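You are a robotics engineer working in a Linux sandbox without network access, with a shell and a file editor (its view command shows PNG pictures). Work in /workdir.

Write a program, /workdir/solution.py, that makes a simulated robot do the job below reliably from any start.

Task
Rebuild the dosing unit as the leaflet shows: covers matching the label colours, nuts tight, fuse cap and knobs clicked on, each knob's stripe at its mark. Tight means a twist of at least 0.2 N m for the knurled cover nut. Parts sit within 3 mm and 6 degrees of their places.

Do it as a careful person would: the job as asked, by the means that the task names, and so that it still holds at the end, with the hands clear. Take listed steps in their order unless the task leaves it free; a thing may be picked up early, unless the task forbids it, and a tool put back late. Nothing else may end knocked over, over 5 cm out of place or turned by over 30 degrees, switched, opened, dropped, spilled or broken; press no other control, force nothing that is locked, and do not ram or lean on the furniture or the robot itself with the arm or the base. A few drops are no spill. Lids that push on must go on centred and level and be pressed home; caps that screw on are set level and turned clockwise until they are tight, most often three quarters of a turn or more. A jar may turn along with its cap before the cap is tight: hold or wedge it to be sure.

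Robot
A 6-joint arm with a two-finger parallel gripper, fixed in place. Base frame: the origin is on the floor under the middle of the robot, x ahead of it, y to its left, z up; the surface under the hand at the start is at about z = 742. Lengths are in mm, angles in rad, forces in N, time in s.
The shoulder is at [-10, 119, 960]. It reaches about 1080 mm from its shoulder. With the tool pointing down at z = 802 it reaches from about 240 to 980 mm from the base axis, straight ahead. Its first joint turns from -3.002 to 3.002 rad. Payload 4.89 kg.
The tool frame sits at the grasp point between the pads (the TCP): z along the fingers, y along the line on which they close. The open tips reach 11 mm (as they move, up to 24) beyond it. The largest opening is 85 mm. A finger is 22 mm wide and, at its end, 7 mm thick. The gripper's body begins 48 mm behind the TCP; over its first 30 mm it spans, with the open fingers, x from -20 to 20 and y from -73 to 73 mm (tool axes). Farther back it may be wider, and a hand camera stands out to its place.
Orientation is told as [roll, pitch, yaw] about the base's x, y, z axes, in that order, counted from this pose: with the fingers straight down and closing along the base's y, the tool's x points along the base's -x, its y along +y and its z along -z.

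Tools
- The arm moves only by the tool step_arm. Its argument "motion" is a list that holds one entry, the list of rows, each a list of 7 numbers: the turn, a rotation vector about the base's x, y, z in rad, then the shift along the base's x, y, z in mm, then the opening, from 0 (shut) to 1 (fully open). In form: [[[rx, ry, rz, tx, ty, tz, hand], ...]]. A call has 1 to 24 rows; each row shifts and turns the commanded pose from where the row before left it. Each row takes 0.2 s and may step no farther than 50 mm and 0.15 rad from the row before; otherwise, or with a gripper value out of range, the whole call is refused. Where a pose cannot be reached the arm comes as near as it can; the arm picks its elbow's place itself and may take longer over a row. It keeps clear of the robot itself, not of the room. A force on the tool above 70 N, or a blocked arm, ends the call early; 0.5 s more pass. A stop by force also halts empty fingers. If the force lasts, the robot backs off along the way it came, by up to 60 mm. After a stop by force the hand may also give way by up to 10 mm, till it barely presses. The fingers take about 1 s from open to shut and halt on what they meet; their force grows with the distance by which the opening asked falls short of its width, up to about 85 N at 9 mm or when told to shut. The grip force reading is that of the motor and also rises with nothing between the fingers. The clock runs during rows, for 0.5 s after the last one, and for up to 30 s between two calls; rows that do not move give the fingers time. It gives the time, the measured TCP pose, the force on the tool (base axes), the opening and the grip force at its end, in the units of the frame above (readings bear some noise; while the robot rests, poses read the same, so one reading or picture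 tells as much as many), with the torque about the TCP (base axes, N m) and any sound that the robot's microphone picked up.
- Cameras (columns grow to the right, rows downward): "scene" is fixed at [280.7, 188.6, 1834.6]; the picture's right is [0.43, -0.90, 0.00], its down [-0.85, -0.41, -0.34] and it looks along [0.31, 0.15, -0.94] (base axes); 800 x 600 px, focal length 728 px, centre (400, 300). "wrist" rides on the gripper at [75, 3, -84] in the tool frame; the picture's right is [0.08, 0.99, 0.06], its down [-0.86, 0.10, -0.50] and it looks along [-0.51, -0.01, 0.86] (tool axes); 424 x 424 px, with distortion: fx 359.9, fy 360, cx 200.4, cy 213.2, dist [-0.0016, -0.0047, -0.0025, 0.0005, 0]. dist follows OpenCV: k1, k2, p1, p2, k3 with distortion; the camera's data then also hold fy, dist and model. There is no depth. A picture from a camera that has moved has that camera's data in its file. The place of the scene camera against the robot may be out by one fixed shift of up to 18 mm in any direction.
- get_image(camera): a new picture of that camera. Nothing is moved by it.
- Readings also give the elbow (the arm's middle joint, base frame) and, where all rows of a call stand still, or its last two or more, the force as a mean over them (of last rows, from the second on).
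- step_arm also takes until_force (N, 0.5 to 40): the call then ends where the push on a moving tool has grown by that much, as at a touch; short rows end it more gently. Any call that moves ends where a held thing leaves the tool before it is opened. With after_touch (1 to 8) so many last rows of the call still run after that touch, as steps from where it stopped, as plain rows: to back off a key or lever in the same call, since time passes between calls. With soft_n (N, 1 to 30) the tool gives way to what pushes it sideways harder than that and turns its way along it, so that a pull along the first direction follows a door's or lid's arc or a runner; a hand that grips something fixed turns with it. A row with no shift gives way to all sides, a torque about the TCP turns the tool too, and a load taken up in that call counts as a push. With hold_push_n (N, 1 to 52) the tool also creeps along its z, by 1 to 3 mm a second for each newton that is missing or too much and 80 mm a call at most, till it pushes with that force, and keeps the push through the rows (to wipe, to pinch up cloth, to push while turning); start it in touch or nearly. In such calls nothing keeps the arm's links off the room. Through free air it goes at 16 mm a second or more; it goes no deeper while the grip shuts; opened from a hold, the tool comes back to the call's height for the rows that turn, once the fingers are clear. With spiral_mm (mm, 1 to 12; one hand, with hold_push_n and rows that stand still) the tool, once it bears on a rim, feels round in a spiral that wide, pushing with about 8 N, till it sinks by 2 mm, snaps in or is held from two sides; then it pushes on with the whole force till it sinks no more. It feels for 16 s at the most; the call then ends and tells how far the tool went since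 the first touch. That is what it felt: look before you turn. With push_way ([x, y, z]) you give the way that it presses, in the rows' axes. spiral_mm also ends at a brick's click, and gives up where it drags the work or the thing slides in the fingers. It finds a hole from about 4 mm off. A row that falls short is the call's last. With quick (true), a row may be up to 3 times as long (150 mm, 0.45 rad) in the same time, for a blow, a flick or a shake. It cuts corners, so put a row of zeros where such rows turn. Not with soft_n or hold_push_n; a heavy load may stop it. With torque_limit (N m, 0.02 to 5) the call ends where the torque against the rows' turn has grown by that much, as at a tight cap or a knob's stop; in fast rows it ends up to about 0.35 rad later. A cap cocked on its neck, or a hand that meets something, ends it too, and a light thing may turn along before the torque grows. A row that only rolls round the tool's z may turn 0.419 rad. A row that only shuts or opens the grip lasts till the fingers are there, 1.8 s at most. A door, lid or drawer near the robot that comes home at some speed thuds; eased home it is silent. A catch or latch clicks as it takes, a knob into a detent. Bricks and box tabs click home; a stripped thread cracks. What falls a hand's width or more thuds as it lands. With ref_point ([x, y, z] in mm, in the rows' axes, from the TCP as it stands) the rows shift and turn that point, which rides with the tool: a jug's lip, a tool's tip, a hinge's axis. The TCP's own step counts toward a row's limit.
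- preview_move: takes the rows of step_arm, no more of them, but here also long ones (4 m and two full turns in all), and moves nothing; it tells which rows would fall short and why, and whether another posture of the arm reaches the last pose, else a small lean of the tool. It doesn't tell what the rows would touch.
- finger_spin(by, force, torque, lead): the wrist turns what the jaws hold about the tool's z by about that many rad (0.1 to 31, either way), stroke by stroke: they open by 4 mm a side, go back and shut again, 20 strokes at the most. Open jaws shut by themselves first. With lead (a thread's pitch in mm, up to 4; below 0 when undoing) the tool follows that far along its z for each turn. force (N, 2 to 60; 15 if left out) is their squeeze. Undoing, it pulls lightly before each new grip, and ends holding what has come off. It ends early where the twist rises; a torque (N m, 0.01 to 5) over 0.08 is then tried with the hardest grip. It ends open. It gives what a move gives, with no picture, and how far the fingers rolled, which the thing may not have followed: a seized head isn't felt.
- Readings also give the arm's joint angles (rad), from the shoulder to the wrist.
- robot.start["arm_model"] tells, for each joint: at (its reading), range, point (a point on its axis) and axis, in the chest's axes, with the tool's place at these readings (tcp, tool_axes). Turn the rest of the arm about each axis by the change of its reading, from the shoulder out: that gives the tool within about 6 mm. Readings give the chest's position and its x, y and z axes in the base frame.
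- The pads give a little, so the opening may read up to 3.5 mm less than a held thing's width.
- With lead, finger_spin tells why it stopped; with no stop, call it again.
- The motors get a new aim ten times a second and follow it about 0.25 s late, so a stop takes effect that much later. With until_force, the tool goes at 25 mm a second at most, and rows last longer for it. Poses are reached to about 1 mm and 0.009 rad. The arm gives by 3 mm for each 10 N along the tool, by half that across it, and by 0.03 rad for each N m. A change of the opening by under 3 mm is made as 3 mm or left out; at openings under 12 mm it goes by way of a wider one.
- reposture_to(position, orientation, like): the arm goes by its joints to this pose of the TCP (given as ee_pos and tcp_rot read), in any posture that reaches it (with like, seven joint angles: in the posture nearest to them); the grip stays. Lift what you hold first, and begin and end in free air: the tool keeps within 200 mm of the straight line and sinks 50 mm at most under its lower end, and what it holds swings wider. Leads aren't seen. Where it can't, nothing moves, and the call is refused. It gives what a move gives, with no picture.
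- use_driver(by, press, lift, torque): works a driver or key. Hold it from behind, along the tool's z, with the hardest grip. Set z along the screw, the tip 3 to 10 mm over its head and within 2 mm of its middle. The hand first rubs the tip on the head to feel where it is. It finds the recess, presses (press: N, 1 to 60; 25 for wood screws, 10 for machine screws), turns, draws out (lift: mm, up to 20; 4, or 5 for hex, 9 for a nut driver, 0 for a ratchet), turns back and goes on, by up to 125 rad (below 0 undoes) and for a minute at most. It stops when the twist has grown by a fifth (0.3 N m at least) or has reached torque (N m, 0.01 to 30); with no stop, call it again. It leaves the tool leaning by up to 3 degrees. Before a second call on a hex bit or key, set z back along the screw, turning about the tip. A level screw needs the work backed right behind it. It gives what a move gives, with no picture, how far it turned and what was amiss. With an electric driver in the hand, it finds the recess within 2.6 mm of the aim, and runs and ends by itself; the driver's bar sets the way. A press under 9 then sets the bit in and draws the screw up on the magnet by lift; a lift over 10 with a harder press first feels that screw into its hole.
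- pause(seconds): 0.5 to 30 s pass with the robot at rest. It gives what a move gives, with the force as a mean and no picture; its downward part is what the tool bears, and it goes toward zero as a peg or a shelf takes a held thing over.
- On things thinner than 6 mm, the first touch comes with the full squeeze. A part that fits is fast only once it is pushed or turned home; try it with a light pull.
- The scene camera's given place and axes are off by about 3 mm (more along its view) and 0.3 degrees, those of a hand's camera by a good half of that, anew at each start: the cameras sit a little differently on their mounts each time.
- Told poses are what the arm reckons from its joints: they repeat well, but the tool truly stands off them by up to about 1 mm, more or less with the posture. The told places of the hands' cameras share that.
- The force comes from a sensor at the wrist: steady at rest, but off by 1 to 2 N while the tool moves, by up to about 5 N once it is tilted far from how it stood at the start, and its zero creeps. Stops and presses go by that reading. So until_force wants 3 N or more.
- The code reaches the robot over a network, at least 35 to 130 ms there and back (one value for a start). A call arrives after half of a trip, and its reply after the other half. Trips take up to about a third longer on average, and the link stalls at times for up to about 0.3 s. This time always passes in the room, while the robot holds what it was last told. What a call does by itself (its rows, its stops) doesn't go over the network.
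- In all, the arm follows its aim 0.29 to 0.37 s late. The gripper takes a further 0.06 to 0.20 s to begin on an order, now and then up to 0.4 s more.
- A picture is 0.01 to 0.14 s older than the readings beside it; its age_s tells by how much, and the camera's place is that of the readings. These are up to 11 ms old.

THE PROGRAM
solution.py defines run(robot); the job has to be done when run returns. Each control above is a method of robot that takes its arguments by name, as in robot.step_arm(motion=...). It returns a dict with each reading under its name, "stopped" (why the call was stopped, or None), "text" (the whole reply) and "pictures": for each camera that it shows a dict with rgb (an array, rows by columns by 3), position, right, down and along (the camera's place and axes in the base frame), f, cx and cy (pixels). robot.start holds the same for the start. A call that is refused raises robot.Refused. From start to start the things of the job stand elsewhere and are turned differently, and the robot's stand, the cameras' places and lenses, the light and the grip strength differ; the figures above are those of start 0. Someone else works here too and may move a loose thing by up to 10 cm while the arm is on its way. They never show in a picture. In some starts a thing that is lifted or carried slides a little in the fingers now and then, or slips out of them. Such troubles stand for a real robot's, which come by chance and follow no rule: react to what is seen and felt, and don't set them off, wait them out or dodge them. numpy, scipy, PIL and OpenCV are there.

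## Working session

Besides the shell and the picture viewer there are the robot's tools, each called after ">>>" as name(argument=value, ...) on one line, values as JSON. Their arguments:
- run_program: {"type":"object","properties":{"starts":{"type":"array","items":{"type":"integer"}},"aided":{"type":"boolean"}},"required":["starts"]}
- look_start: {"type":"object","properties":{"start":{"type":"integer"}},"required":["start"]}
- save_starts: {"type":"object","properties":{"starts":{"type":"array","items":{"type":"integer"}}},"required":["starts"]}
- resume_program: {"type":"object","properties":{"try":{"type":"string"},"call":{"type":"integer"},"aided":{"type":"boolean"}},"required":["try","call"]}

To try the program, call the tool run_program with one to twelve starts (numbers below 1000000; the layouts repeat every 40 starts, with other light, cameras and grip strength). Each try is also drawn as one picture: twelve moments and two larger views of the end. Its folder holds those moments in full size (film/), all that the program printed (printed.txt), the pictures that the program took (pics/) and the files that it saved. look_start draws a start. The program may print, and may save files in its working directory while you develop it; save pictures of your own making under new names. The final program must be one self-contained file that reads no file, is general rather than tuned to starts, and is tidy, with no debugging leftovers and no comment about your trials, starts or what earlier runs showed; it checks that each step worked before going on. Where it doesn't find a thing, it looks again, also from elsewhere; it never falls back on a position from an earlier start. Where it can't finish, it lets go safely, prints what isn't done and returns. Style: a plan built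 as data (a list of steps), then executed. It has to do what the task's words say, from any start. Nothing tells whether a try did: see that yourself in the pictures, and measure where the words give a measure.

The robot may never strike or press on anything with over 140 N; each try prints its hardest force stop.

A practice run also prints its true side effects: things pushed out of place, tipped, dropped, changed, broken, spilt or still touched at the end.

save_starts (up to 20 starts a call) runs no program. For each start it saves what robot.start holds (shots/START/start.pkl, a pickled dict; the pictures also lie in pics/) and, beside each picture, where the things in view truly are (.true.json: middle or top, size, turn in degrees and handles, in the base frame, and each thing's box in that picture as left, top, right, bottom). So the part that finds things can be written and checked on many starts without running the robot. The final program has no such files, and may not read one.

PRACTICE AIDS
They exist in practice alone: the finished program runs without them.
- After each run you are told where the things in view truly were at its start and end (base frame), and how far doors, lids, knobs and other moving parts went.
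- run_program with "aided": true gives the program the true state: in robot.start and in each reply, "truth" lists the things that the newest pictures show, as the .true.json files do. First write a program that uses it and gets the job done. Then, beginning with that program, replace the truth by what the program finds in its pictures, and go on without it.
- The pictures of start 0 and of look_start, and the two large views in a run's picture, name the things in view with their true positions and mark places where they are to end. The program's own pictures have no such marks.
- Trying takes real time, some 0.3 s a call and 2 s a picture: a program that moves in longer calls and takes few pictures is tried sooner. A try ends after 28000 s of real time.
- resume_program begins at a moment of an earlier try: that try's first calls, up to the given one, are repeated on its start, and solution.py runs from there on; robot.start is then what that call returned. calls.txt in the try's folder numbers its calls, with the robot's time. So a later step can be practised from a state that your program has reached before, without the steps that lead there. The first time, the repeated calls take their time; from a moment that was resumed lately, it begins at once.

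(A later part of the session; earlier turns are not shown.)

```bash
cd /workdir; cat src/00_head.py src/10_shapes.py src/30_arm.py
```

```text
"""Rebuild the dosing unit: tubes, hubs, covers, nuts, fuse, fuse cap and knobs.

Things are found by fitting the outlines of simple solid models to the hand camera's
pictures. Lengths are in mm, angles in rad; model lengths are nominal and are multiplied
by the scale that is measured on the unit.
"""
from copy import copy
from dataclasses import dataclass, replace
from functools import cached_property, lru_cache
from itertools import permutations, product

import cv2
import numpy as np
from scipy import ndimage
from scipy.linalg import block_diag
from scipy.spatial.transform import Rotation

# ------------------------------------------------------------------------------ geometry

UP = np.array([0.0, 0.0, 1.0])
FINGERS_DOWN = np.diag([-1.0, 1.0, -1.0])


def turn(vector):
    return cv2.Rodrigues(np.asarray(vector, float))[0]


def turn_vector(matrix):
    return Rotation.from_matrix(matrix).as_rotvec()


def yawed(angle):
    return turn(UP * angle)


def wrap(angle, period=2 * np.pi):
    return (angle + period / 2) % period - period / 2


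def heading(angle):
    return np.array([np.cos(angle), np.sin(angle), 0.0])


def bearing(vector):
    return np.arctan2(vector[1], vector[0])


def norm(vectors):
    return np.linalg.norm(vectors, axis=-1)


def unit_vector(vectors):
    return vectors / np.maximum(norm(vectors), 1e-9)[..., None]


def at_height(point, z):
    return np.array([point[0], point[1], z], float)


class Pose:
    """A rigid transform; `a @ b` chains two of them and `a(points)` applies one."""

    def __init__(self, p=(0, 0, 0), R=np.eye(3)):
        self.p, self.R = np.array(p, float), np.array(R, float)

    def __call__(self, points):
        return np.asarray(points, float) @ self.R.T + self.p

    def __matmul__(self, other):
        return Pose(self(other.p), self.R @ other.R)

    def inverse(self):
        return Pose(-self.p @ self.R, self.R.T)

    def shifted(self, offset):
        return Pose(self.p + offset, self.R)

    def raised_to(self, z):
        return Pose(at_height(self.p, z), self.R)

    def nudged(self, step):
        """Shift by step[:3] and turn by step[3:6], both in the outer frame's axes."""
        return Pose(self.p + step[:3], turn(step[3:6]) @ self.R)

    @property
    def yaw(self):
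        return bearing(self.R[:, 0])

    @property
    def tilt(self):
        return np.arccos(np.clip(self.R[2, 2], -1, 1))
# -------------------------------------------------------------------------------- models

# Nominal colours. They only tell which way the colour steps across an edge; zero stands
# for a surface that may look lighter or darker than what is beside it.
PAINTS = {
    "unknown": (0, 0, 0), "steel": (0, 0, 0), "chrome": (0, 0, 0), "face": (0, 0, 0),
    "tray": (45, 120, 65), "deck": (205, 205, 205), "white": (200, 200, 200),
    "dark": (50, 50, 55), "hole": (5, 5, 5), "grey": (115, 120, 125),
    "cream": (215, 195, 160), "orange": (220, 122, 45), "red": (190, 60, 45),
    "blue": (55, 100, 180), "yellow": (220, 188, 45), "label": (150, 110, 80),
}
PAINT_NAMES = list(PAINTS)
PAINT_COLOURS = np.array(list(PAINTS.values()), float)


def disc(radius, z, x=0.0, y=0.0, corners=32):
    a = np.arange(corners) * 2 * np.pi / corners
    return np.c_[x + radius * np.cos(a), y + radius * np.sin(a), np.full(corners, z)]


def cylinder(radius, z0, z1, x=0.0, y=0.0, corners=32):
    return np.vstack([disc(radius, z0, x, y, corners), disc(radius, z1, x, y, corners)])


def prism(corners, z0, z1):
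    return np.array([[x, y, z] for x, y in corners for z in (z0, z1)], float)


def box(x0, x1, y0, y1, z0, z1):
    return prism([(x0, y0), (x1, y0), (x1, y1), (x0, y1)], z0, z1)


class Shape:
    """A thing as a list of convex solids, each (corner points, paint)."""

    def __init__(self, solids):
        self.solids = solids
        self.points = np.vstack([points for points, _ in solids])
        self.starts = np.cumsum([0] + [len(points) for points, _ in solids])
        self.paints = np.array([PAINT_NAMES.index(paint) for _, paint in solids])
        self.middles = np.array([points.mean(0) for points, _ in solids])
        self.bases = np.array([points[:, 2].min() for points, _ in solids]).round(1)
        self.thick = np.array([np.ptp(points[:, 2]) > 0 for points, _ in solids])


# The unit's frame lies in the middle of its deck, with y from the labels to the pumps.
DECK_HEIGHT = 60.0
BAYS = (-96.0, 0.0, 96.0)
PUMP_Y, KNOB_Y, LABEL_Y = 30.0, -58.0, -80.5
HOLDER_X = 48.0
STUD_RADIUS, STUD_ANGLE = 46.0, np.radians(-30)
TRAY_FLOOR, TRAY_RIM = 4.0, 14.0
BRIDGE_LENGTH = 65.4
HOUSING = np.vstack([box(x, x + 50, -91, 91, -DECK_HEIGHT, 0) for x in range(-150, 150, 50)])
UNIT_BULK = np.vstack([HOUSING, box(-145, 145, -72, 70, 0, 40)])


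def stud_place(bay, side):
    return (np.array([bay, PUMP_Y, 0]) + side * STUD_RADIUS * heading(STUD_ANGLE))[:2]


def u_path(radius, leg_end, pieces):
    """Corners (x, y, outward direction) of a U whose bend lies around the origin."""
    bend = [(radius * np.cos(a), radius * np.sin(a), a) for a in np.linspace(0, np.pi, pieces + 1)]
    return [(radius, leg_end, 0.0), *bend, (-radius, leg_end, np.pi)]


def unit_shape():
    solids = [(cylinder(13.9, 0, 13.6, HOLDER_X, KNOB_Y), "dark"),
              (cylinder(9.9, 13.6, 23, HOLDER_X, KNOB_Y), "dark")]
    for bay in BAYS:
        outer, inner = ([(bay + x, PUMP_Y + y) for x, y, _ in u_path(radius, -42.1, 8)]
                        for radius in (35.9, 31.25))
        solids += [(prism(outer[i:i + 2] + inner[i:i + 2], 0, 15.6), "dark") for i in range(10)]
        solids += [(box(bay - 29.6, bay + 29.6, -29.5, -26, 0, 8.5), "dark"),
                   (box(bay - 1.1, bay + 1.1, -44, -34, 0, 0), "dark"),
                   (box(bay - 31.95, bay + 31.95, LABEL_Y - 6.45, LABEL_Y + 6.45, 0, 0), "label")]
        for side in (-1, 1):
            solids += [(cylinder(7.9, 0, 15.8, *stud_place(bay, side)), "dark"),
                       (cylinder(3, 21.5, 31, *stud_place(bay, side), 12), "steel")]
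    return Shape(solids)


def tube_shape():
    a = np.arange(12) * np.pi / 6
    rings = [[x, y, 5] + 5 * (np.outer(np.cos(a), heading(out)) + np.outer(np.sin(a), UP))
             for x, y, out in u_path(25.1, -43.5, 6)]
    return Shape([(np.vstack(rings[i:i + 2]), "cream") for i in range(8)]
                 + [(box(-32.7, 32.7, -54.9, -43.5, z, 23.3), "white") for z in (0, 11)]
                 + [(disc(3.1, 23.5, x, -49.2, 12), "dark") for x in (-25, 25)])


def hub_shape():
    rollers = [(cylinder(5.4, 1.3, 13, x, y, 16), "white") for x, y, _ in disc(14, 0, corners=4)]
    return Shape(rollers + [(cylinder(19, 13, 15), "orange"), (cylinder(5.8, 15, 26), "orange"),
                            (disc(4.9, 27), "face")])


def cover_shape(colour):
    solids = [(cylinder(36.6, 0, 4.7, corners=48), colour), (box(-46, 46, -8, 8, 0, 4.7), colour),
              (cylinder(12, 5, 21), colour), (disc(11.8, 20.8), "face")]
    for x in (-STUD_RADIUS, STUD_RADIUS):
        solids += [(cylinder(9.5, 0, 4.7, x), colour), (disc(3.4, 4.7, x, 0, 12), "face")]
    return Shape(solids)


def nut_shape():
    return Shape([(cylinder(11, 0.4, 13), "chrome"),
                  *((disc(10.9, z), "steel") for z in (0.2, 13.2)),
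                  *((disc(3.2, z, corners=16), "hole") for z in (0.1, 13.3))])


def knob_shape():
    return Shape([(cylinder(11.95, 0.3, 16.4), "dark"), (disc(3.2, 0.1, corners=16), "hole"),
                  (box(-1.4, 1.4, 0, 11.3, 16.8, 16.8), "white")])


def cap_shape():
    return Shape([(cylinder(13.9, 0.3, 27.8), "grey"), (disc(10.8, 0.1), "hole"),
                  *((disc(13.8, z), "steel") for z in (0.2, 27.9))])


def fuse_shape():
    return Shape([(cylinder(5.15, 0.5, 9, corners=16), "chrome"),
                  (cylinder(5, 9, 29, corners=16), "white"),
                  (cylinder(5.15, 29, 37.3, corners=16), "chrome"),
                  (disc(5, 37.5, corners=16), "steel")])


@dataclass(frozen=True, eq=False)
class Kind:
    name: str
    shape: Shape
    level: float                # height of the edges by which it is searched for
    fold: int = 0               # turns about its axis that look alike; 0 for a round thing
    radius: float = 0.0
    height: float = 0.0
    hold: tuple = (0, 0, 0)     # the point midway between the finger tips
    width: float = 0.0          # between the pads
    threshold: float = 0.6      # the score from which a match is believed
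    tilts: tuple = ()           # of its axis, in degrees, when it has toppled over
    reversible: bool = False    # whether either end may be up


UNIT = Kind("dosing unit", unit_shape(), 8, fold=1)
TUBE = Kind("tube", tube_shape(), 5, 1, 55, 23.5, (0, -49.2, 11), 11.5, 0.6, (190,))
HUB = Kind("hub", hub_shape(), 14, 4, 19.5, 26.5, (0, 0, 16.3), 12, 0.45, (73, 140))
COVERS = {colour: Kind(f"{colour} cover", cover_shape(colour), 3, 2, 55.5, 21.5, (0, 0, 7.5), 24,
                       0.45, (147, 180)) for colour in ("red", "blue", "yellow")}
NUT = Kind("nut", nut_shape(), 13.2, 0, 11, 13.5, (0, 0, 4), 22, 0.6, (90,), True)
FUSE = Kind("fuse", fuse_shape(), 37.5, 0, 5.2, 37.5, (0, 0, 26), 10.3, 0.65, (90,), True)
CAP = Kind("fuse cap", cap_shape(), 27.9, 0, 14, 28.8, (0, 0, 12), 28, 0.5, (90, 180))
KNOB = Kind("knob", knob_shape(), 16.4, 1, 12, 16.7, (0, 0, 4), 24, 0.6, (90, 180))


@dataclass(eq=False)
class Thing:
    kind: Kind
    pose: Pose
    scale: float = 1.0
    ground: str = "unknown"     # the paint that lies behind it
    score: float = 0.0          # share of its outline that the pictures confirm
    shape: Shape = None

    def __post_init__(self):
        self.shape = self.shape or self.kind.shape

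    def at(self, points):
        return self.pose(np.multiply(points, self.scale))

    @property
    def corners(self):
        return self.at(self.shape.points)

    @property
    def upright(self):
        return self.pose.tilt < 0.7

    @property
    def margin(self):
        """Above zero, the match is believed. A toppled part shows fewer clear edges."""
        return self.score - (self.kind.threshold if self.upright or self.kind is FUSE else 0.48)

    @property
    def middle(self):
        return self.at([0, 0, self.kind.level if self.upright else self.kind.height / 2])

    @property
    def foot(self):
        return at_height(self.middle, self.corners[:, 2].min())

    def moved(self, shift=(0, 0, 0), yaw=0.0):
        """The thing turned about its middle and then shifted."""
        change = Pose(self.middle + shift, yawed(yaw)) @ Pose(-self.middle)
        return replace(self, pose=change @ self.pose)

    def solids(self):
        return [self.at(points) for points, _ in self.shape.solids]

    def overlaps(self, other):
        """Whether, seen from above, one of the two lies largely within the other."""
        a, b = (cv2.convexHull(np.float32(thing.corners[:, :2])) for thing in (self, other))
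        shared = cv2.intersectConvexConvex(a, b)[0]
        return shared > 0.35 * min(cv2.contourArea(a), cv2.contourArea(b))
# ----------------------------------------------------------------------------------- arm

FULLY_OPEN = 85.0
MOST_LEAN = 1.1
CAMERA_BOX = box(40, 100, -25, 25, -125, -70)


class Setback(Exception):
    """An attempt at a step did not work out."""


def tool_pose(position, yaw, lean=(0, 0, 0)):
    return Pose(position, turn(lean) @ yawed(yaw) @ FINGERS_DOWN)


def yaw_and_lean(tool):
    axis = np.cross(-UP, tool.R[:, 2])
    lean = unit_vector(axis) * np.arctan2(norm(axis), -tool.R[2, 2])
    return bearing(-(turn(-lean) @ tool.R)[:, 0]), lean


def slant(tool):
    return np.pi - tool.tilt


class Arm:
    """Absolute moves on top of step_arm, the arm's reach, and the hand camera."""

    def __init__(self, robot):
        self.robot, self.reading = robot, robot.start
        self.opening, self.sounds = min(self.width, FULLY_OPEN), ""
        self.told_mount = self.pose.inverse() @ camera_pose(robot.start["pictures"]["wrist"])
        self.mount = self.told_mount
        self.held = None        # the part between the fingers, posed in the tool frame
        model = robot.start["arm_model"]
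        joints, axes = np.array(model["point"]), np.array(model["axis"])
        self.origin = joints[0] + robot.start["chest position"]
        self.length = sum(norm(np.cross(joints[i + 1] - joints[i], axes[1])) for i in (2, 3))
        self.side_offset = (joints[5] - joints[0]) @ axes[1]
        self.wrist_link = abs((joints[6] - joints[5]) @ axes[5])
        self.hand_length = (model["tcp"] - joints[5]) @ axes[6]
        self.roll_limit = model["range"][6][1] - 0.06

    @property
    def pose(self):
        axes = Rotation.from_euler("xyz", self.reading["tcp_rot"]).as_matrix()
        return Pose(self.reading["ee_pos"], axes @ FINGERS_DOWN)

    @property
    def width(self):
        return self.reading["width"]

    @property
    def tips(self):
        return self.pose([0, 0, tip_reach(self.width)])

    @property
    def force(self):
        return np.array(self.reading.get("mean force", self.reading["contact_force"]))

    @property
    def load(self):
        """The held part, posed in the room."""
        return replace(self.held, pose=self.pose @ self.held.pose)

    def carrying_to(self, goal):
        """The tool's pose at which the held part has this pose."""
        return goal @ self.held.pose.inverse()

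    def azimuth(self, point):
        """The first joint's angle that brings the wrist over this point."""
        offset = (point - self.origin)[:2]
        return bearing(offset) - np.arcsin(min(self.side_offset / norm(offset), 1.0))

    def wrist(self, tool):
        """The middle of the last wrist joint, and the directions of the two links before it."""
        middle = tool([0, 0, -self.hand_length])
        across = heading(self.azimuth(middle) + np.pi / 2)
        return middle, unit_vector(np.cross(tool.R[:, 2], across)), across

    def posture(self, tool):
        """How much farther out and in (mm) the arm could go, and the last joint's angle."""
        middle, link, across = self.wrist(tool)
        offset = middle - self.origin
        stretch = norm(offset - self.side_offset * across - self.wrist_link * link)
        # On the left, the elbow meets the robot's stand sooner.
        nearest = np.interp(bearing(offset), (0.5, 0.9), (290, 420))
        roll = np.arctan2(link @ tool.R[:, 1], -link @ tool.R[:, 0])
        return self.length - stretch, norm(offset[:2]) - nearest, roll

    def reaches(self, tool):
        outward, inward, roll = self.posture(tool)
        return min(outward, inward) > 5 and abs(roll) < self.roll_limit and slant(tool) < MOST_LEAN

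    def within_reach(self, tool):
        """The pose, shifted towards the robot or away from it as far as needed."""
        for _ in range(30):
            outward, inward, _ = self.posture(tool)
            if min(outward, inward) > 4:
                break
            shift = min(outward - 5, 0) - min(inward - 5, 0)
            tool = tool.shifted(shift * heading(bearing(tool.p - self.origin)))
        return tool

    def bulk(self, tool):
        """Points on the gripper's body, the camera and the underside of the wrist."""
        middle, link, across = self.wrist(tool)
        joints = middle - np.cumsum([0 * UP, self.wrist_link * link, self.side_offset * across], 0)
        return np.vstack([tool(np.vstack([CAMERA_BOX, *hand_boxes(0)[-2:]])),
                          *(joint + disc(40, -48, corners=8) for joint in joints)])

    def between(self, start, goal, pace):
        """One pose for each row from start to goal, never rolling past the last joint's stop."""
        ends = []
        for tool in (start, goal):
            yaw, lean = yaw_and_lean(tool)
            unwound = self.azimuth(self.wrist(tool)[0]) - self.posture(tool)[2]
            ends.append(np.r_[tool.p, unwound + wrap(yaw - unwound), lean])
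        change = ends[1] - ends[0]
        count = int(max(norm(change[:3]) / pace, (abs(change[3]) + norm(change[4:])) / 0.14)) + 1
        return [tool_pose(row[:3], row[3], row[4:]) for row in np.linspace(*ends, count + 1)[1:]]

    def call(self, control, **arguments):
        try:
            self.reading = control(**arguments)
        except self.robot.Refused as refusal:
            raise Setback(f"a move was refused ({refusal})") from refusal
        self.sounds += str(self.reading.get("heard", ""))

    def move(self, *goals, pace=47.0, opening=None, rest=0, **options):
        """Go through the poses at `pace` mm a row. Returns False if the move was cut short."""
        if opening is not None:
            self.opening = float(np.clip(opening, 0, FULLY_OPEN))
        path = [self.pose]
        for goal in goals:
            path += self.between(path[-1], goal, pace)
        path += [path[-1]] * rest
        for first in range(0, len(path) - 1, 24):
            leg = path[first:first + 25]
            rows = [np.r_[turn_vector(b.R @ a.R.T), b.p - a.p, self.opening / FULLY_OPEN]
                    .round(6).tolist() for a, b in zip(leg, leg[1:])]
            self.call(self.robot.step_arm, motion=[rows], **options)
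            if self.reading["stopped"] or "out of reach" in self.reading["text"]:
                return False
        return True

    def shift(self, *offsets, **options):
        """A move without any turn, which is the most exact kind."""
        return self.move(*map(self.pose.shifted, offsets), **options)

    def ease_off(self):
        """Take back a downward push, so that the hand does not lunge when it opens."""
        for _ in range(4):
            if self.force[2] > 4:
                self.shift(UP * 0.36 * self.force[2], pace=5, rest=2)

    def travel(self, *goals, **options):
        """A move through free air."""
        if not self.move(*goals, **options):
            raise Setback(f"the arm was stopped ({self.reading['stopped'] or 'out of reach'})")

    def grip(self, opening):
        self.move(opening=opening, rest=1)

    def spin(self, **options):
        """Turn what is between the fingers; return why that ended early, if it did."""
        self.call(self.robot.finger_spin, **options)
        self.opening = self.width
        return self.reading["stopped"] or ""

    def picture(self):
        picture = self.robot.get_image(camera="wrist")["pictures"]["wrist"]
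        return dict(picture, width=self.width)

    def view(self, picture=None):
        picture = picture or self.picture()
        tool = camera_pose(picture) @ self.told_mount.inverse()
        return View(picture, tool @ self.mount, tool, picture["width"])

    def past_load(self, view):
        """The view with the held part masked out."""
        for points in self.load.solids() if self.held else ():
            view = view.without(points)
        return view
```

```bash
cd /workdir; cat src/25_detect.py src/35_relief.py src/40_cell.py
```

```text
# ------------------------------------------------------------------------ telling things apart

def greenness(rgb):
    return (rgb[..., 1] - np.maximum(rgb[..., 0], 0.9 * rgb[..., 2])) / (rgb[..., 1] + 10)


def large_patches(mask):
    """The (column, row) places of each patch of the mask that is not far smaller than the largest."""
    labels, _ = ndimage.label(mask)
    sizes = np.bincount(labels[mask], minlength=1)
    return [np.argwhere(labels == index)[:, ::-1] for index in np.flatnonzero(sizes > sizes.max() / 5)]


def hue_and_saturation(rgb):
    hsv = cv2.cvtColor(np.float32(np.maximum(rgb, 0) + 20)[None], cv2.COLOR_RGB2HSV)[0]
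    return hsv[:, 0], hsv[:, 1]


def may_be(rgb, paints):
    """Whether each colour can show that paint, allowing for a camera's colour cast."""
    hue, saturation = hue_and_saturation(rgb)
    own_hue, own_saturation = hue_and_saturation(PAINT_COLOURS[paints])
    return np.where(own_saturation > 0.4,
                    (saturation > 0.3) & (abs(wrap(hue - own_hue, 360)) < 19),
                    (saturation < 0.4) & (greenness(rgb) < 0.25))


def beside_edges(view, thing):
    """The thing's outline, with the colours just inside and just outside of it."""
    outline = trace(view, thing)
    if len(outline.share) < 8:
        return None
    places = view.project(thing.at(outline.points(thing.shape)))
    return outline, *sample(view.rgb, np.stack([places + k * outline.normals for k in (-2, 3)]))


def on_tray(view, thing):
    sides = beside_edges(view, replace(thing, ground="unknown"))
    return bool(sides) and np.mean(greenness(sides[2][sides[0].outer == 0]) > 0.2) > 0.5


def colour_score(view, thing):
    """Share of the outline along which the thing has the tint that it should have."""
    sides = beside_edges(view, thing)
    if not sides:
        return 0.0
    outline, inside, _ = sides
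    any_tint = ("chrome", "face", "hole", "steel")[:4 - thing.upright]
    weights = outline.lengths * ~np.isin(outline.inner, list(map(PAINT_NAMES.index, any_tint)))
    return 1 - weights @ ~may_be(inside, outline.inner) / (weights.sum() + 1e-6)


def in_view(view, thing):
    return view.shows(thing.at(thing.shape.points)).mean()


def plainness(view, thing):
    """Share of the thing's silhouette that has a plain floor around it."""
    outline = trace(view, replace(thing, ground="unknown"))
    rim = outline.outer == 0
    if rim.sum() < 8:
        return 0.0
    places = view.project(thing.at(outline.points(thing.shape)))[rim]
    band = places[:, None] + outline.normals[rim, None] * np.arange(5, 11)[:, None]
    return outline.lengths[rim] @ (sample(view.slope, band).max(1) < 12) / outline.lengths[rim].sum()


def rated(view, thing):
    doubt = min(colour_score(view, thing) / 0.75, 1.0) * min(0.5 + 0.7 * plainness(view, thing), 1.0)
    return replace(thing, score=thing.score * doubt)


def resting(kind, point, scale, tilt=0):
    """The part at rest on a level floor, with its axis tilted by so many degrees."""
    if not tilt:
        return Thing(kind, Pose(point), scale)
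    spin = yawed(np.pi / 4 if kind is HUB else 0)
    part = Thing(kind, Pose(R=turn([np.radians(tilt), 0, 0]) @ spin), scale)
    return part.moved(point - part.foot)


def odd_spots(view, count=12):
    """The pixels around which the colour differs most from that of the wider surroundings."""
    floor = cv2.medianBlur(np.uint8(np.clip(view.rgb, 0, 255)), 71)
    difference = cv2.erode(np.float32(norm(view.rgb - floor) * view.free), np.ones((5, 5)))
    oddness = cv2.GaussianBlur(np.minimum(difference, 60), (0, 0), 7)
    peaks = np.argwhere((oddness == ndimage.maximum_filter(oddness, 41)) & (oddness > 5))
    return peaks[np.argsort(-oddness[tuple(peaks.T)])[:count], ::-1]


def matches(view, kind, tilt, table, scale):
    """Places on the table or in a tray at which the picture's edges suit such a part."""
    floor = table + TRAY_FLOOR / 2
    pattern = resting(kind, view.cast(view.centre + [0, 20], floor), scale, tilt)
    cell, step = (2.0, 8) if kind.radius > 30 else (1.0, 15)
    yaws = all_turns(1 + kind.reversible if tilt % 180 else kind.fold, step)
    if tilt and kind is not FUSE:
        # The outline of a bulky toppled part changes too much to be slid over the whole picture.
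        found = [match for spot in view.cast(odd_spots(view), pattern.middle[2])
                 for some in np.array_split(yaws, 4)
                 for match in search(view, pattern.moved(spot - pattern.middle), kind.radius, cell, some)]
    else:
        found = search(view, pattern, 0.65 * norm(view.camera.p - pattern.foot), cell, yaws, 12)
        found = [match for match in found if match.score > 0.4]
    for match in found:
        tray = on_tray(view, match)
        level = match.middle[2] + TRAY_FLOOR * (0.5 if tray else -0.5)
        match = match.moved(view.cast(view.project(match.middle), level) - match.middle)
        match.ground = "tray" if tray else "unknown"
        if kind in COVERS.values():
            match = max((replace(match, kind=cover, shape=None) for cover in COVERS.values()),
                        key=lambda cover: colour_score(view, cover))
        if colour_score(view, match) > 0.3 and in_view(view, match) > 0.7:
            yield match


def spot_parts(view, table, scale, stray=None):
    """All the parts that the picture seems to show; one of the stray kind may lie in any way."""
    ways = [(kind, 0) for kind in (TUBE, HUB, COVERS["red"], NUT, FUSE, CAP, KNOB)]
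    ways += [(kind, tilt) for kind in {FUSE, stray or FUSE} for tilt in kind.tilts]
    for kind, tilt in ways:
        for match in matches(view, kind, tilt, table, scale):
            best = fit([view], match)[0]
            may_lean = match.kind is stray and kind.radius > 15 and not tilt
            for axes in (ON_FLOOR, ANY_POSE)[:1 + may_lean]:
                if best.score < 0.65:
                    best = best_of([best, fit([view], match, axes, WIDE)[0]])
            yield rated(view, best)


def likeliest_pose(views, guesses):
    """Fit each guess to all the views, and return the one with the most confirmed outline."""
    def support(part, doubt):
        return (part.score - doubt) * sum(trace(view, part).lengths.sum() for view in views)

    guesses += [guess.moved(yaw=np.pi) for guess in guesses if not guess.upright]
    fits = [(fit(views, guess, axes, WIDE)[0], doubt)
            for guess in guesses for axes, doubt in ((ON_FLOOR, 0.3), (ANY_POSE, 0.38))]
    part = max(fits, key=lambda pair: support(*pair))[0]
    return best_of(rated(view, part) for view in views)


def with_rollers_found(views, hub):
    """The upright hub, turned so that its rollers lie on edges, however faint."""
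    def support(view, turned):
        outline = trace(view, turned)
        places = view.project(turned.at(outline.points(turned.shape)))
        offsets, strengths = find_edges(view, outline, places, 2)
        weights = outline.lengths * (outline.inner == PAINT_NAMES.index("white"))
        hits = np.minimum(strengths / 6, 1) * np.exp(-0.5 * offsets ** 2)
        return weights @ hits / (weights.sum() + 10)

    hubs = [hub.moved(yaw=yaw - np.pi / 4) for yaw in all_turns(HUB.fold, 2)]
    merits = [sum(support(view, turned) for view in views) for turned in hubs]
    return hubs[np.argmax(ndimage.gaussian_filter1d(merits, 1, mode="wrap"))]
# ------------------------------------------------------------------------ room for the hand

@lru_cache(maxsize=None)
def hand_points(width):
    """Points that fill the hand and the room that its fingers sweep as they close."""
    lattice = np.stack(np.meshgrid(*[np.linspace(0, 1, 6)] * 3), -1).reshape(-1, 3)
    return np.vstack([part.min(0) + lattice * np.ptp(part, axis=0)
                      for part in hand_boxes(width) + hand_boxes(width - 9)[:6:5] + [CAMERA_BOX]])


class Relief:
    """The heights of what stands around a point, on a grid of 1 mm."""

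    REACH = 170

    def __init__(self, centre, floor, solids):
        self.corner = at_height(centre - self.REACH, floor)
        self.heights = np.zeros((2 * self.REACH + 1,) * 2, np.float32)
        for points in sorted(solids, key=lambda points: points[:, 2].max()):
            fill_hull(self.heights, (points - self.corner)[:, :2], points[:, 2].max() - floor)

    def with_clutter(self, view, table, known):
        """Add the trays' rims, and every edge in the view that no known solid accounts for."""
        ticks = np.arange(len(self.heights))
        grid = self.corner + np.dstack([*np.meshgrid(ticks, ticks), 0 * self.heights])
        foot, pixels = (view.project(grid + UP * (table + z - self.corner[2])) for z in (0, TRAY_RIM))
        shown, green = True, True
        for places in (foot, pixels):
            shown &= sample(view.free, places, cv2.INTER_NEAREST) > 0
            green &= greenness(sample(view.rgb, places)) > 0.2
        trays = np.zeros(shown.shape, np.uint8)
        for patch in large_patches(green & shown):
            fill_hull(trays, patch, 1)
        rims = (trays > 0) & (ndimage.distance_transform_edt((trays > 0) | ~shown) < 7)
        for points in known:
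            view = view.without(points)
        edges = sample(view.slope * cv2.erode(view.free, np.ones((9, 9), np.uint8)), pixels) > 9
        tops = table + np.where(ndimage.maximum_filter(trays, 15), TRAY_RIM, 60) - self.corner[2]
        relief = Relief(self.corner + self.REACH, self.corner[2], [])
        relief.heights = np.maximum(self.heights, (edges | rims) * tops)
        return relief

    @cached_property
    def gaps(self):
        """For each height, the level distance to what reaches up to it; below zero within."""
        levels = (np.uint8(self.heights <= z) for z in range(int(self.heights.max()) + 2))
        return np.array([np.minimum(cv2.distanceTransform(free, cv2.DIST_L2, 3), 50)
                         - np.minimum(cv2.distanceTransform(1 - free, cv2.DIST_L2, 3), 50)
                         for free in levels])

    def clearance(self, tool, width):
        """The least level gap between the hand and anything else."""
        points = tool(hand_points(round(width))) - self.corner
        x, y, z = np.clip(np.round(points).astype(int), 0, np.array(self.gaps.shape[::-1]) - 1).T
        return self.gaps[z, y, x].min() if points[:, 2].min() > 0.5 else -np.inf
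# ----------------------------------------------------------------------- what stands where

TABLE_GUESS = 742.0
CRUISING_HEIGHT = 118.0     # above the table; nothing that belongs to the job stands higher
PLAUSIBLE, CONVINCING = 0.45, 0.6


class Bench:
    """What is known about the table, the unit and the loose parts, and the looks that tell it."""

    def __init__(self, robot, arm):
        self.arm = arm
        self.table = TABLE_GUESS
        self.unit = None
        self.loose = []
        self.lost = set()       # the kinds of which a part has fallen or is missing
        self.stray = None       # such a kind, while it is being looked for
        x, y = np.meshgrid(np.arange(-100, 1250, 10.0), np.arange(-1100, 1200, 10.0))
        self.cells = np.dstack([x, y, np.full(x.shape, self.table)])
        self.radius = norm((self.cells - arm.origin)[..., :2])
        self.green, self.plain, self.seen = np.zeros((3, *x.shape), bool)
        self.bumps = []         # solids where the fingers have met something unseen
        picture = robot.start["pictures"]["scene"]
        self.note_trays(View(picture, camera_pose(picture)))

    def cell_of(self, points):
        """Rows and columns of the map, as fractions."""
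        return ((points - self.cells[0, 0])[..., 1::-1] / 10).T

    def note_trays(self, view, reach=np.inf):
        """Update the work area, which spans the trays, the unit and the robot."""
        green = greenness(sample(view.rgb, view.project(self.cells))) > 0.25
        green &= norm(self.cells - view.camera.p) < reach
        self.green = ndimage.binary_closing(
            self.green | ndimage.binary_opening(green, np.ones((3, 3))), np.ones((13, 13)))
        area = np.zeros(self.green.shape, np.uint8)
        fixed = np.vstack([self.arm.origin, *(self.unit.at(HOUSING) if self.unit else ())])
        fill_hull(area, np.vstack([*large_patches(self.green), self.cell_of(fixed)[::-1].T]), 1)
        self.outside = 10 * ndimage.distance_transform_edt(area == 0)

    def beyond(self, points):
        """How far outside the work area the points lie."""
        places = self.cell_of(np.atleast_2d(points))
        return ndimage.map_coordinates(self.outside, places, order=1, mode="nearest")

    def headroom(self, points, least=CRUISING_HEIGHT):
        """How far the points could sink. Outside the work area, tall things may stand."""
        return (points[:, 2] - self.table - np.clip(1.6 * self.beyond(points), least, 250)).min()

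    def arm_headroom(self, tool):
        """The same for the arm at a grasp, where it only has to clear the unit and the parts."""
        points = self.arm.bulk(tool)
        over_unit = (abs(self.unit.pose.inverse()(points))[:, :2] < (190, 130)).all(1)
        return self.headroom(points, np.where(over_unit, 100, 30))

    def cruising(self, tool):
        """The nearest pose within reach at which the hand and its load clear everything."""
        arm = self.arm
        carried = np.vstack(hand_boxes(20) + ([arm.held.corners] if arm.held else []))
        for _ in range(2):
            lift = -self.headroom(np.vstack([tool(carried), arm.bulk(tool)]))
            tool = arm.within_reach(tool.shifted(UP * max(lift, 0)))
        return tool

    def fly(self, goal, opening=None):
        """Travel to the goal by way of a safe height."""
        arm = self.arm
        first, last = self.cruising(arm.pose), self.cruising(goal)
        if opening is not None and first.p[2] > arm.pose.p[2] + 30:
            arm.travel(first)
        arm.travel(first, *map(self.cruising, arm.between(first, last, 44)), goal, opening=opening)

    def look(self, target, distance, roll=0.0, pitch=0.0):
        """Take a picture with the target a little above its middle, leaning if need be."""
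        arm, outward = self.arm, bearing(target - self.arm.origin)
        choices = []
        for extra in np.arange(-10, 11, 2) * 0.05:
            tool = tool_pose((0, 0, 0), outward + roll, (pitch + extra) * heading(outward + np.pi / 2))
            tool = tool.shifted(target - (tool @ arm.mount)([0, -0.08 * distance, distance]))
            safe = self.cruising(tool)
            choices.append((norm(safe.p - tool.p) + 120 * abs(extra), safe))
        self.fly(min(choices, key=lambda choice: choice[0])[1], None if arm.held else FULLY_OPEN)
        picture = arm.picture()
        self.note_trays(arm.view(picture), 1.5 * distance)
        return picture

    def spot_unit(self, target):
        """Look at the target from afar and return the best match for the unit."""
        view = self.arm.past_load(self.arm.view(self.look(target, 400)))
        place = Pose(view.cast(view.centre - [0, 30], target[2]))
        if self.unit:
            patterns, axes = [replace(self.unit, pose=place)], ON_FLOOR
        else:
            patterns = [Thing(UNIT, place, scale, "deck") for scale in (0.95, 1.02)]
            axes = freedom((8, 8, 6), (0, 0, 0.1), 0.04)
        return best_of(fit([view], match, axes, (8, 6, 4, 3, 2, 1.5))[0] for pattern in patterns
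                       for match in search(view, pattern, 200, 3.5, all_turns(1, 5), 3))

    def find_unit(self):
        """Look where the unit was or between the trays, then all along the table."""
        deck = self.unit.pose.p[2] if self.unit else self.table + DECK_HEIGHT
        targets = [self.arm.origin + 620 * heading(angle) for angle in (0.45, 0.1, 0.8, -0.25, 1.15)]
        if self.green.any():
            targets.insert(0, (self.cells[self.green].min(0) + self.cells[self.green].max(0)) / 2)
        if self.unit:
            targets.insert(0, self.unit.pose.p)
        for target in targets:
            target = at_height(target, deck)
            for _ in range(3):
                match = self.spot_unit(target)
                print("unit", match and (match.score, match.pose.p, match.scale))  # DEV
                if not match or match.score < PLAUSIBLE:
                    break
                if norm(match.pose.p - target) < 40 and match.score > (CONVINCING if self.unit else 0.68):
                    self.unit = match
                    return
                target = at_height(match.pose.p, deck)
        raise Setback("the dosing unit was not found")

    def calibrate(self):
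        """Fit the unit and the hand camera's mount together, from far and near around the unit."""
        arm, pictures = self.arm, []
        for looks, spans in (
                (((380, 1.0, 0.0), (260, 2.15, 0.0), (300, -0.2, 0.45), (260, -2.6, 0.0)),
                 (16, 14, 12, 10, 8, 6, 4, 3, 2)),
                (((180, -1.7, 0.0), (200, -0.2, -0.25), (180, 1.3, 0.0)), (6, 4, 3, 2, 2, 1.5, 1.5))):
            pictures += [self.look(self.unit.pose.p, distance, roll, pitch)
                         for distance, roll, pitch in looks]
            self.unit, correction = fit([arm.view(picture) for picture in pictures], self.unit,
                                        freedom((8, 8, 8), (0, 0, 0.1), 0.04, 2.0), spans)
            arm.mount = arm.mount @ correction
            print("calib", self.unit.score, self.unit.pose.p, self.unit.scale, correction.p, turn_vector(correction.R) * 1e3)  # DEV
        NOTES.append(("calib", arm.mount.p, arm.mount.R, self.unit.pose.p, self.unit.pose.R, self.unit.scale))  # DEV
        return [arm.view(picture) for picture in pictures]

    def survey(self):
        """Measure the unit and with it the table's height; return the views of the unit."""
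        for _ in range(3):
            self.find_unit()
            views = self.calibrate()
            if self.unit.score > CONVINCING:
                self.table = self.cells[..., 2] = self.unit.at([0, 0, -DECK_HEIGHT])[2]
                return views
            self.unit, self.arm.mount = None, self.arm.told_mount
        raise Setback("the pictures of the dosing unit disagree")

    def add_to_unit(self, kind, seat):
        solids = [(seat(points), paint) for points, paint in kind.shape.solids]
        self.unit = replace(self.unit, shape=Shape(self.unit.shape.solids + solids))

    def note(self, view):
        """Bring the list of loose parts and the map of the table up to date with a picture."""
        view = view.without(self.unit.at(UNIT_BULK))
        pixels = view.project(self.cells)
        shown = sample(cv2.erode(view.free, np.ones((25, 25), np.uint8)), pixels, cv2.INTER_NEAREST) > 0
        shown &= norm(self.cells - view.cast(view.centre, self.table)) < 200
        self.seen |= shown
        self.plain[shown] = (sample(cv2.dilate(view.slope, np.ones((15, 15))), pixels) < 9)[shown]
        found = [part for part in spot_parts(view, self.table, self.unit.scale, self.stray)
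                 if part.score > PLAUSIBLE - 0.05 * (not part.upright) and self.may_lie_at(part)]
        unseen = [part for part in self.loose if in_view(view, part) < 0.98
                  or norm(part.middle - view.cast(view.centre, self.table)) > 0.55 * view.distance(self.table)]
        self.loose = []
        for part in sorted(found + unseen, key=lambda part: -part.score * part.kind.radius ** 0.5):
            if not any(part.overlaps(other) for other in self.loose):
                self.loose.append(part)
        return [part for part in found if not any(
            part.overlaps(other) and other.kind is not part.kind for other in self.loose)]

    def expect(self, part, pose):
        """Have the next search for such a part begin at this pose."""
        self.loose.append(replace(part, pose=pose, score=1.0))

    def forget(self, point, radius):
        """Have the table around this point looked at again."""
        self.seen &= norm((self.cells - point)[..., :2]) > radius

    def may_lie_at(self, part):
        """Outside the work area, only a match with bare table around it counts."""
        ring = abs(norm((self.cells - part.middle)[..., :2]) - part.kind.radius - 50) < 12
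        return self.beyond(part.middle)[0] < 25 or self.plain[ring].mean() > 0.55

    def sweep(self, kind, near):
        """Look over the trays, the work area and then beyond it, yielding after each picture."""
        unit = (abs(self.unit.pose.inverse()(self.cells))[..., :2] < (150, 90)).all(-1)
        table = ~unit & (self.radius > 190) & (self.radius < 1150)
        for area, roll, afresh in ((self.green, 0.0, False), (self.outside < 40, 0.0, False),
                                   (self.outside < 110, 1.0, True), (self.outside < 300, 0.0, False),
                                   (self.outside < 110, -1.3, True)):
            if afresh:
                self.seen[:], self.stray = False, kind
                self.lost.add(kind)
            while True:
                wanted = area & table & ~self.seen
                gain = ndimage.gaussian_filter(wanted.astype(float), 9) * wanted
                yield roll, gain.max() < 0.04
                if gain.max() < 0.04:
                    break
                best = np.unravel_index(np.argmax(gain / (300 + norm(self.cells - near))), gain.shape)
                self.seen |= norm(self.cells - self.cells[best]) < 60
                self.note(self.arm.view(self.look(self.cells[best], 330, roll)))

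    def locate(self, kind):
        """Return a part of this kind and the close view that has just confirmed it.

        Clear matches are looked into at once, doubtful ones at the end of a sweep.
        """
        self.stray, tried = kind if kind in self.lost else None, []
        for roll, swept in self.sweep(kind, self.arm.pose.p):
            for _ in range(5):
                guess = max((part for part in self.loose if part.kind is kind
                             and (swept or part.margin > 0)
                             and sum(part.overlaps(other) for other in tried) < 2),
                            key=self.promise, default=None)
                if not guess:
                    break
                tried.append(guess)
                self.loose.remove(guess)
                view = self.arm.view(self.look(guess.middle, 235, roll))
                match = best_of(part for part in self.note(view)
                                if part.kind is kind and part.overlaps(guess))
                print("locate", kind.name, round(guess.score, 2), guess.pose.p, match and (round(match.score, 2), match.pose.p, round(np.degrees(match.pose.tilt))))  # DEV
                if match and (self.stray or not match.upright or match.margin < 0.2):
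                    match = self.examine(match, view)
                if match and match.margin > 0:
                    return match, view
                if guess.margin > 0:
                    self.note(self.arm.view(self.look(guess.middle, 350, roll + 0.6)))
            if swept:
                tried.clear()
        raise Setback(f"no {kind.name} was found")

    def examine(self, part, view):
        """Tell how a doubtful part lies, from this view and two from other sides."""
        views = [view] + [self.arm.view(self.look(part.middle, 235, roll)) for roll in (2.2, -2.2)]
        views = [view.without(self.unit.at(UNIT_BULK)) for view in views]
        guesses = [guess for view in views
                   for guess in spot_parts(view, self.table, part.scale, part.kind)
                   if guess.kind is part.kind and guess.overlaps(part)]
        part = likeliest_pose(views, [part, *guesses])
        print("examined", len(guesses), round(part.score, 2), part.pose.p, round(np.degrees(part.pose.tilt)))  # DEV
        note("examined", part)  # DEV
        self.loose = [other for other in self.loose if not other.overlaps(part)] + [part]
        return part

    def promise(self, part):
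        """Of the clearly seen parts in the work area, the nearest comes first."""
        return (min(part.margin, 0.2) + 0.3 * part.upright - self.beyond(part.middle)[0] / 500
                - norm(part.pose.p - self.arm.origin) / 3000)

    def relief(self, centre, floor, but=None):
        others = [part for part in self.loose if part.margin > 0
                  and not (but and part.overlaps(but))]
        solids = [points for thing in [self.unit, *others] for points in thing.solids()]
        return Relief(centre, floor, solids + self.bumps + [self.unit.at(HOUSING)])

    def free_spot(self, part):
        """An empty place for the part within easy reach, in a tray or on the table."""
        need = part.kind.radius * part.scale / 2 + 38
        beside_unit = abs(self.unit.pose.inverse()(self.cells))[..., :2] - (190, 130)
        allowed = (self.outside == 0) & (self.radius > 400) & (self.radius < 800)
        for _ in range(10):
            room = 10 * ndimage.distance_transform_edt((self.plain | ~self.seen) & (self.outside < 60))
            room = np.minimum(np.minimum(room, beside_unit.max(-1)), need + 40)
            merit = np.where(allowed, room - 0.03 * norm(self.cells - part.middle), -np.inf)
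            spot = self.cells[np.unravel_index(np.argmax(merit), merit.shape)]
            view = self.arm.past_load(self.arm.view(self.look(spot, 330)))
            self.note(view)
            if self.plain[norm(self.cells - spot) < need].all():
                return spot + UP * TRAY_FLOOR * (greenness(view.colours(spot)[0]) > 0.2)
            allowed &= norm(self.cells - spot) > 25
        raise Setback("there is no free place to set a part down")
```

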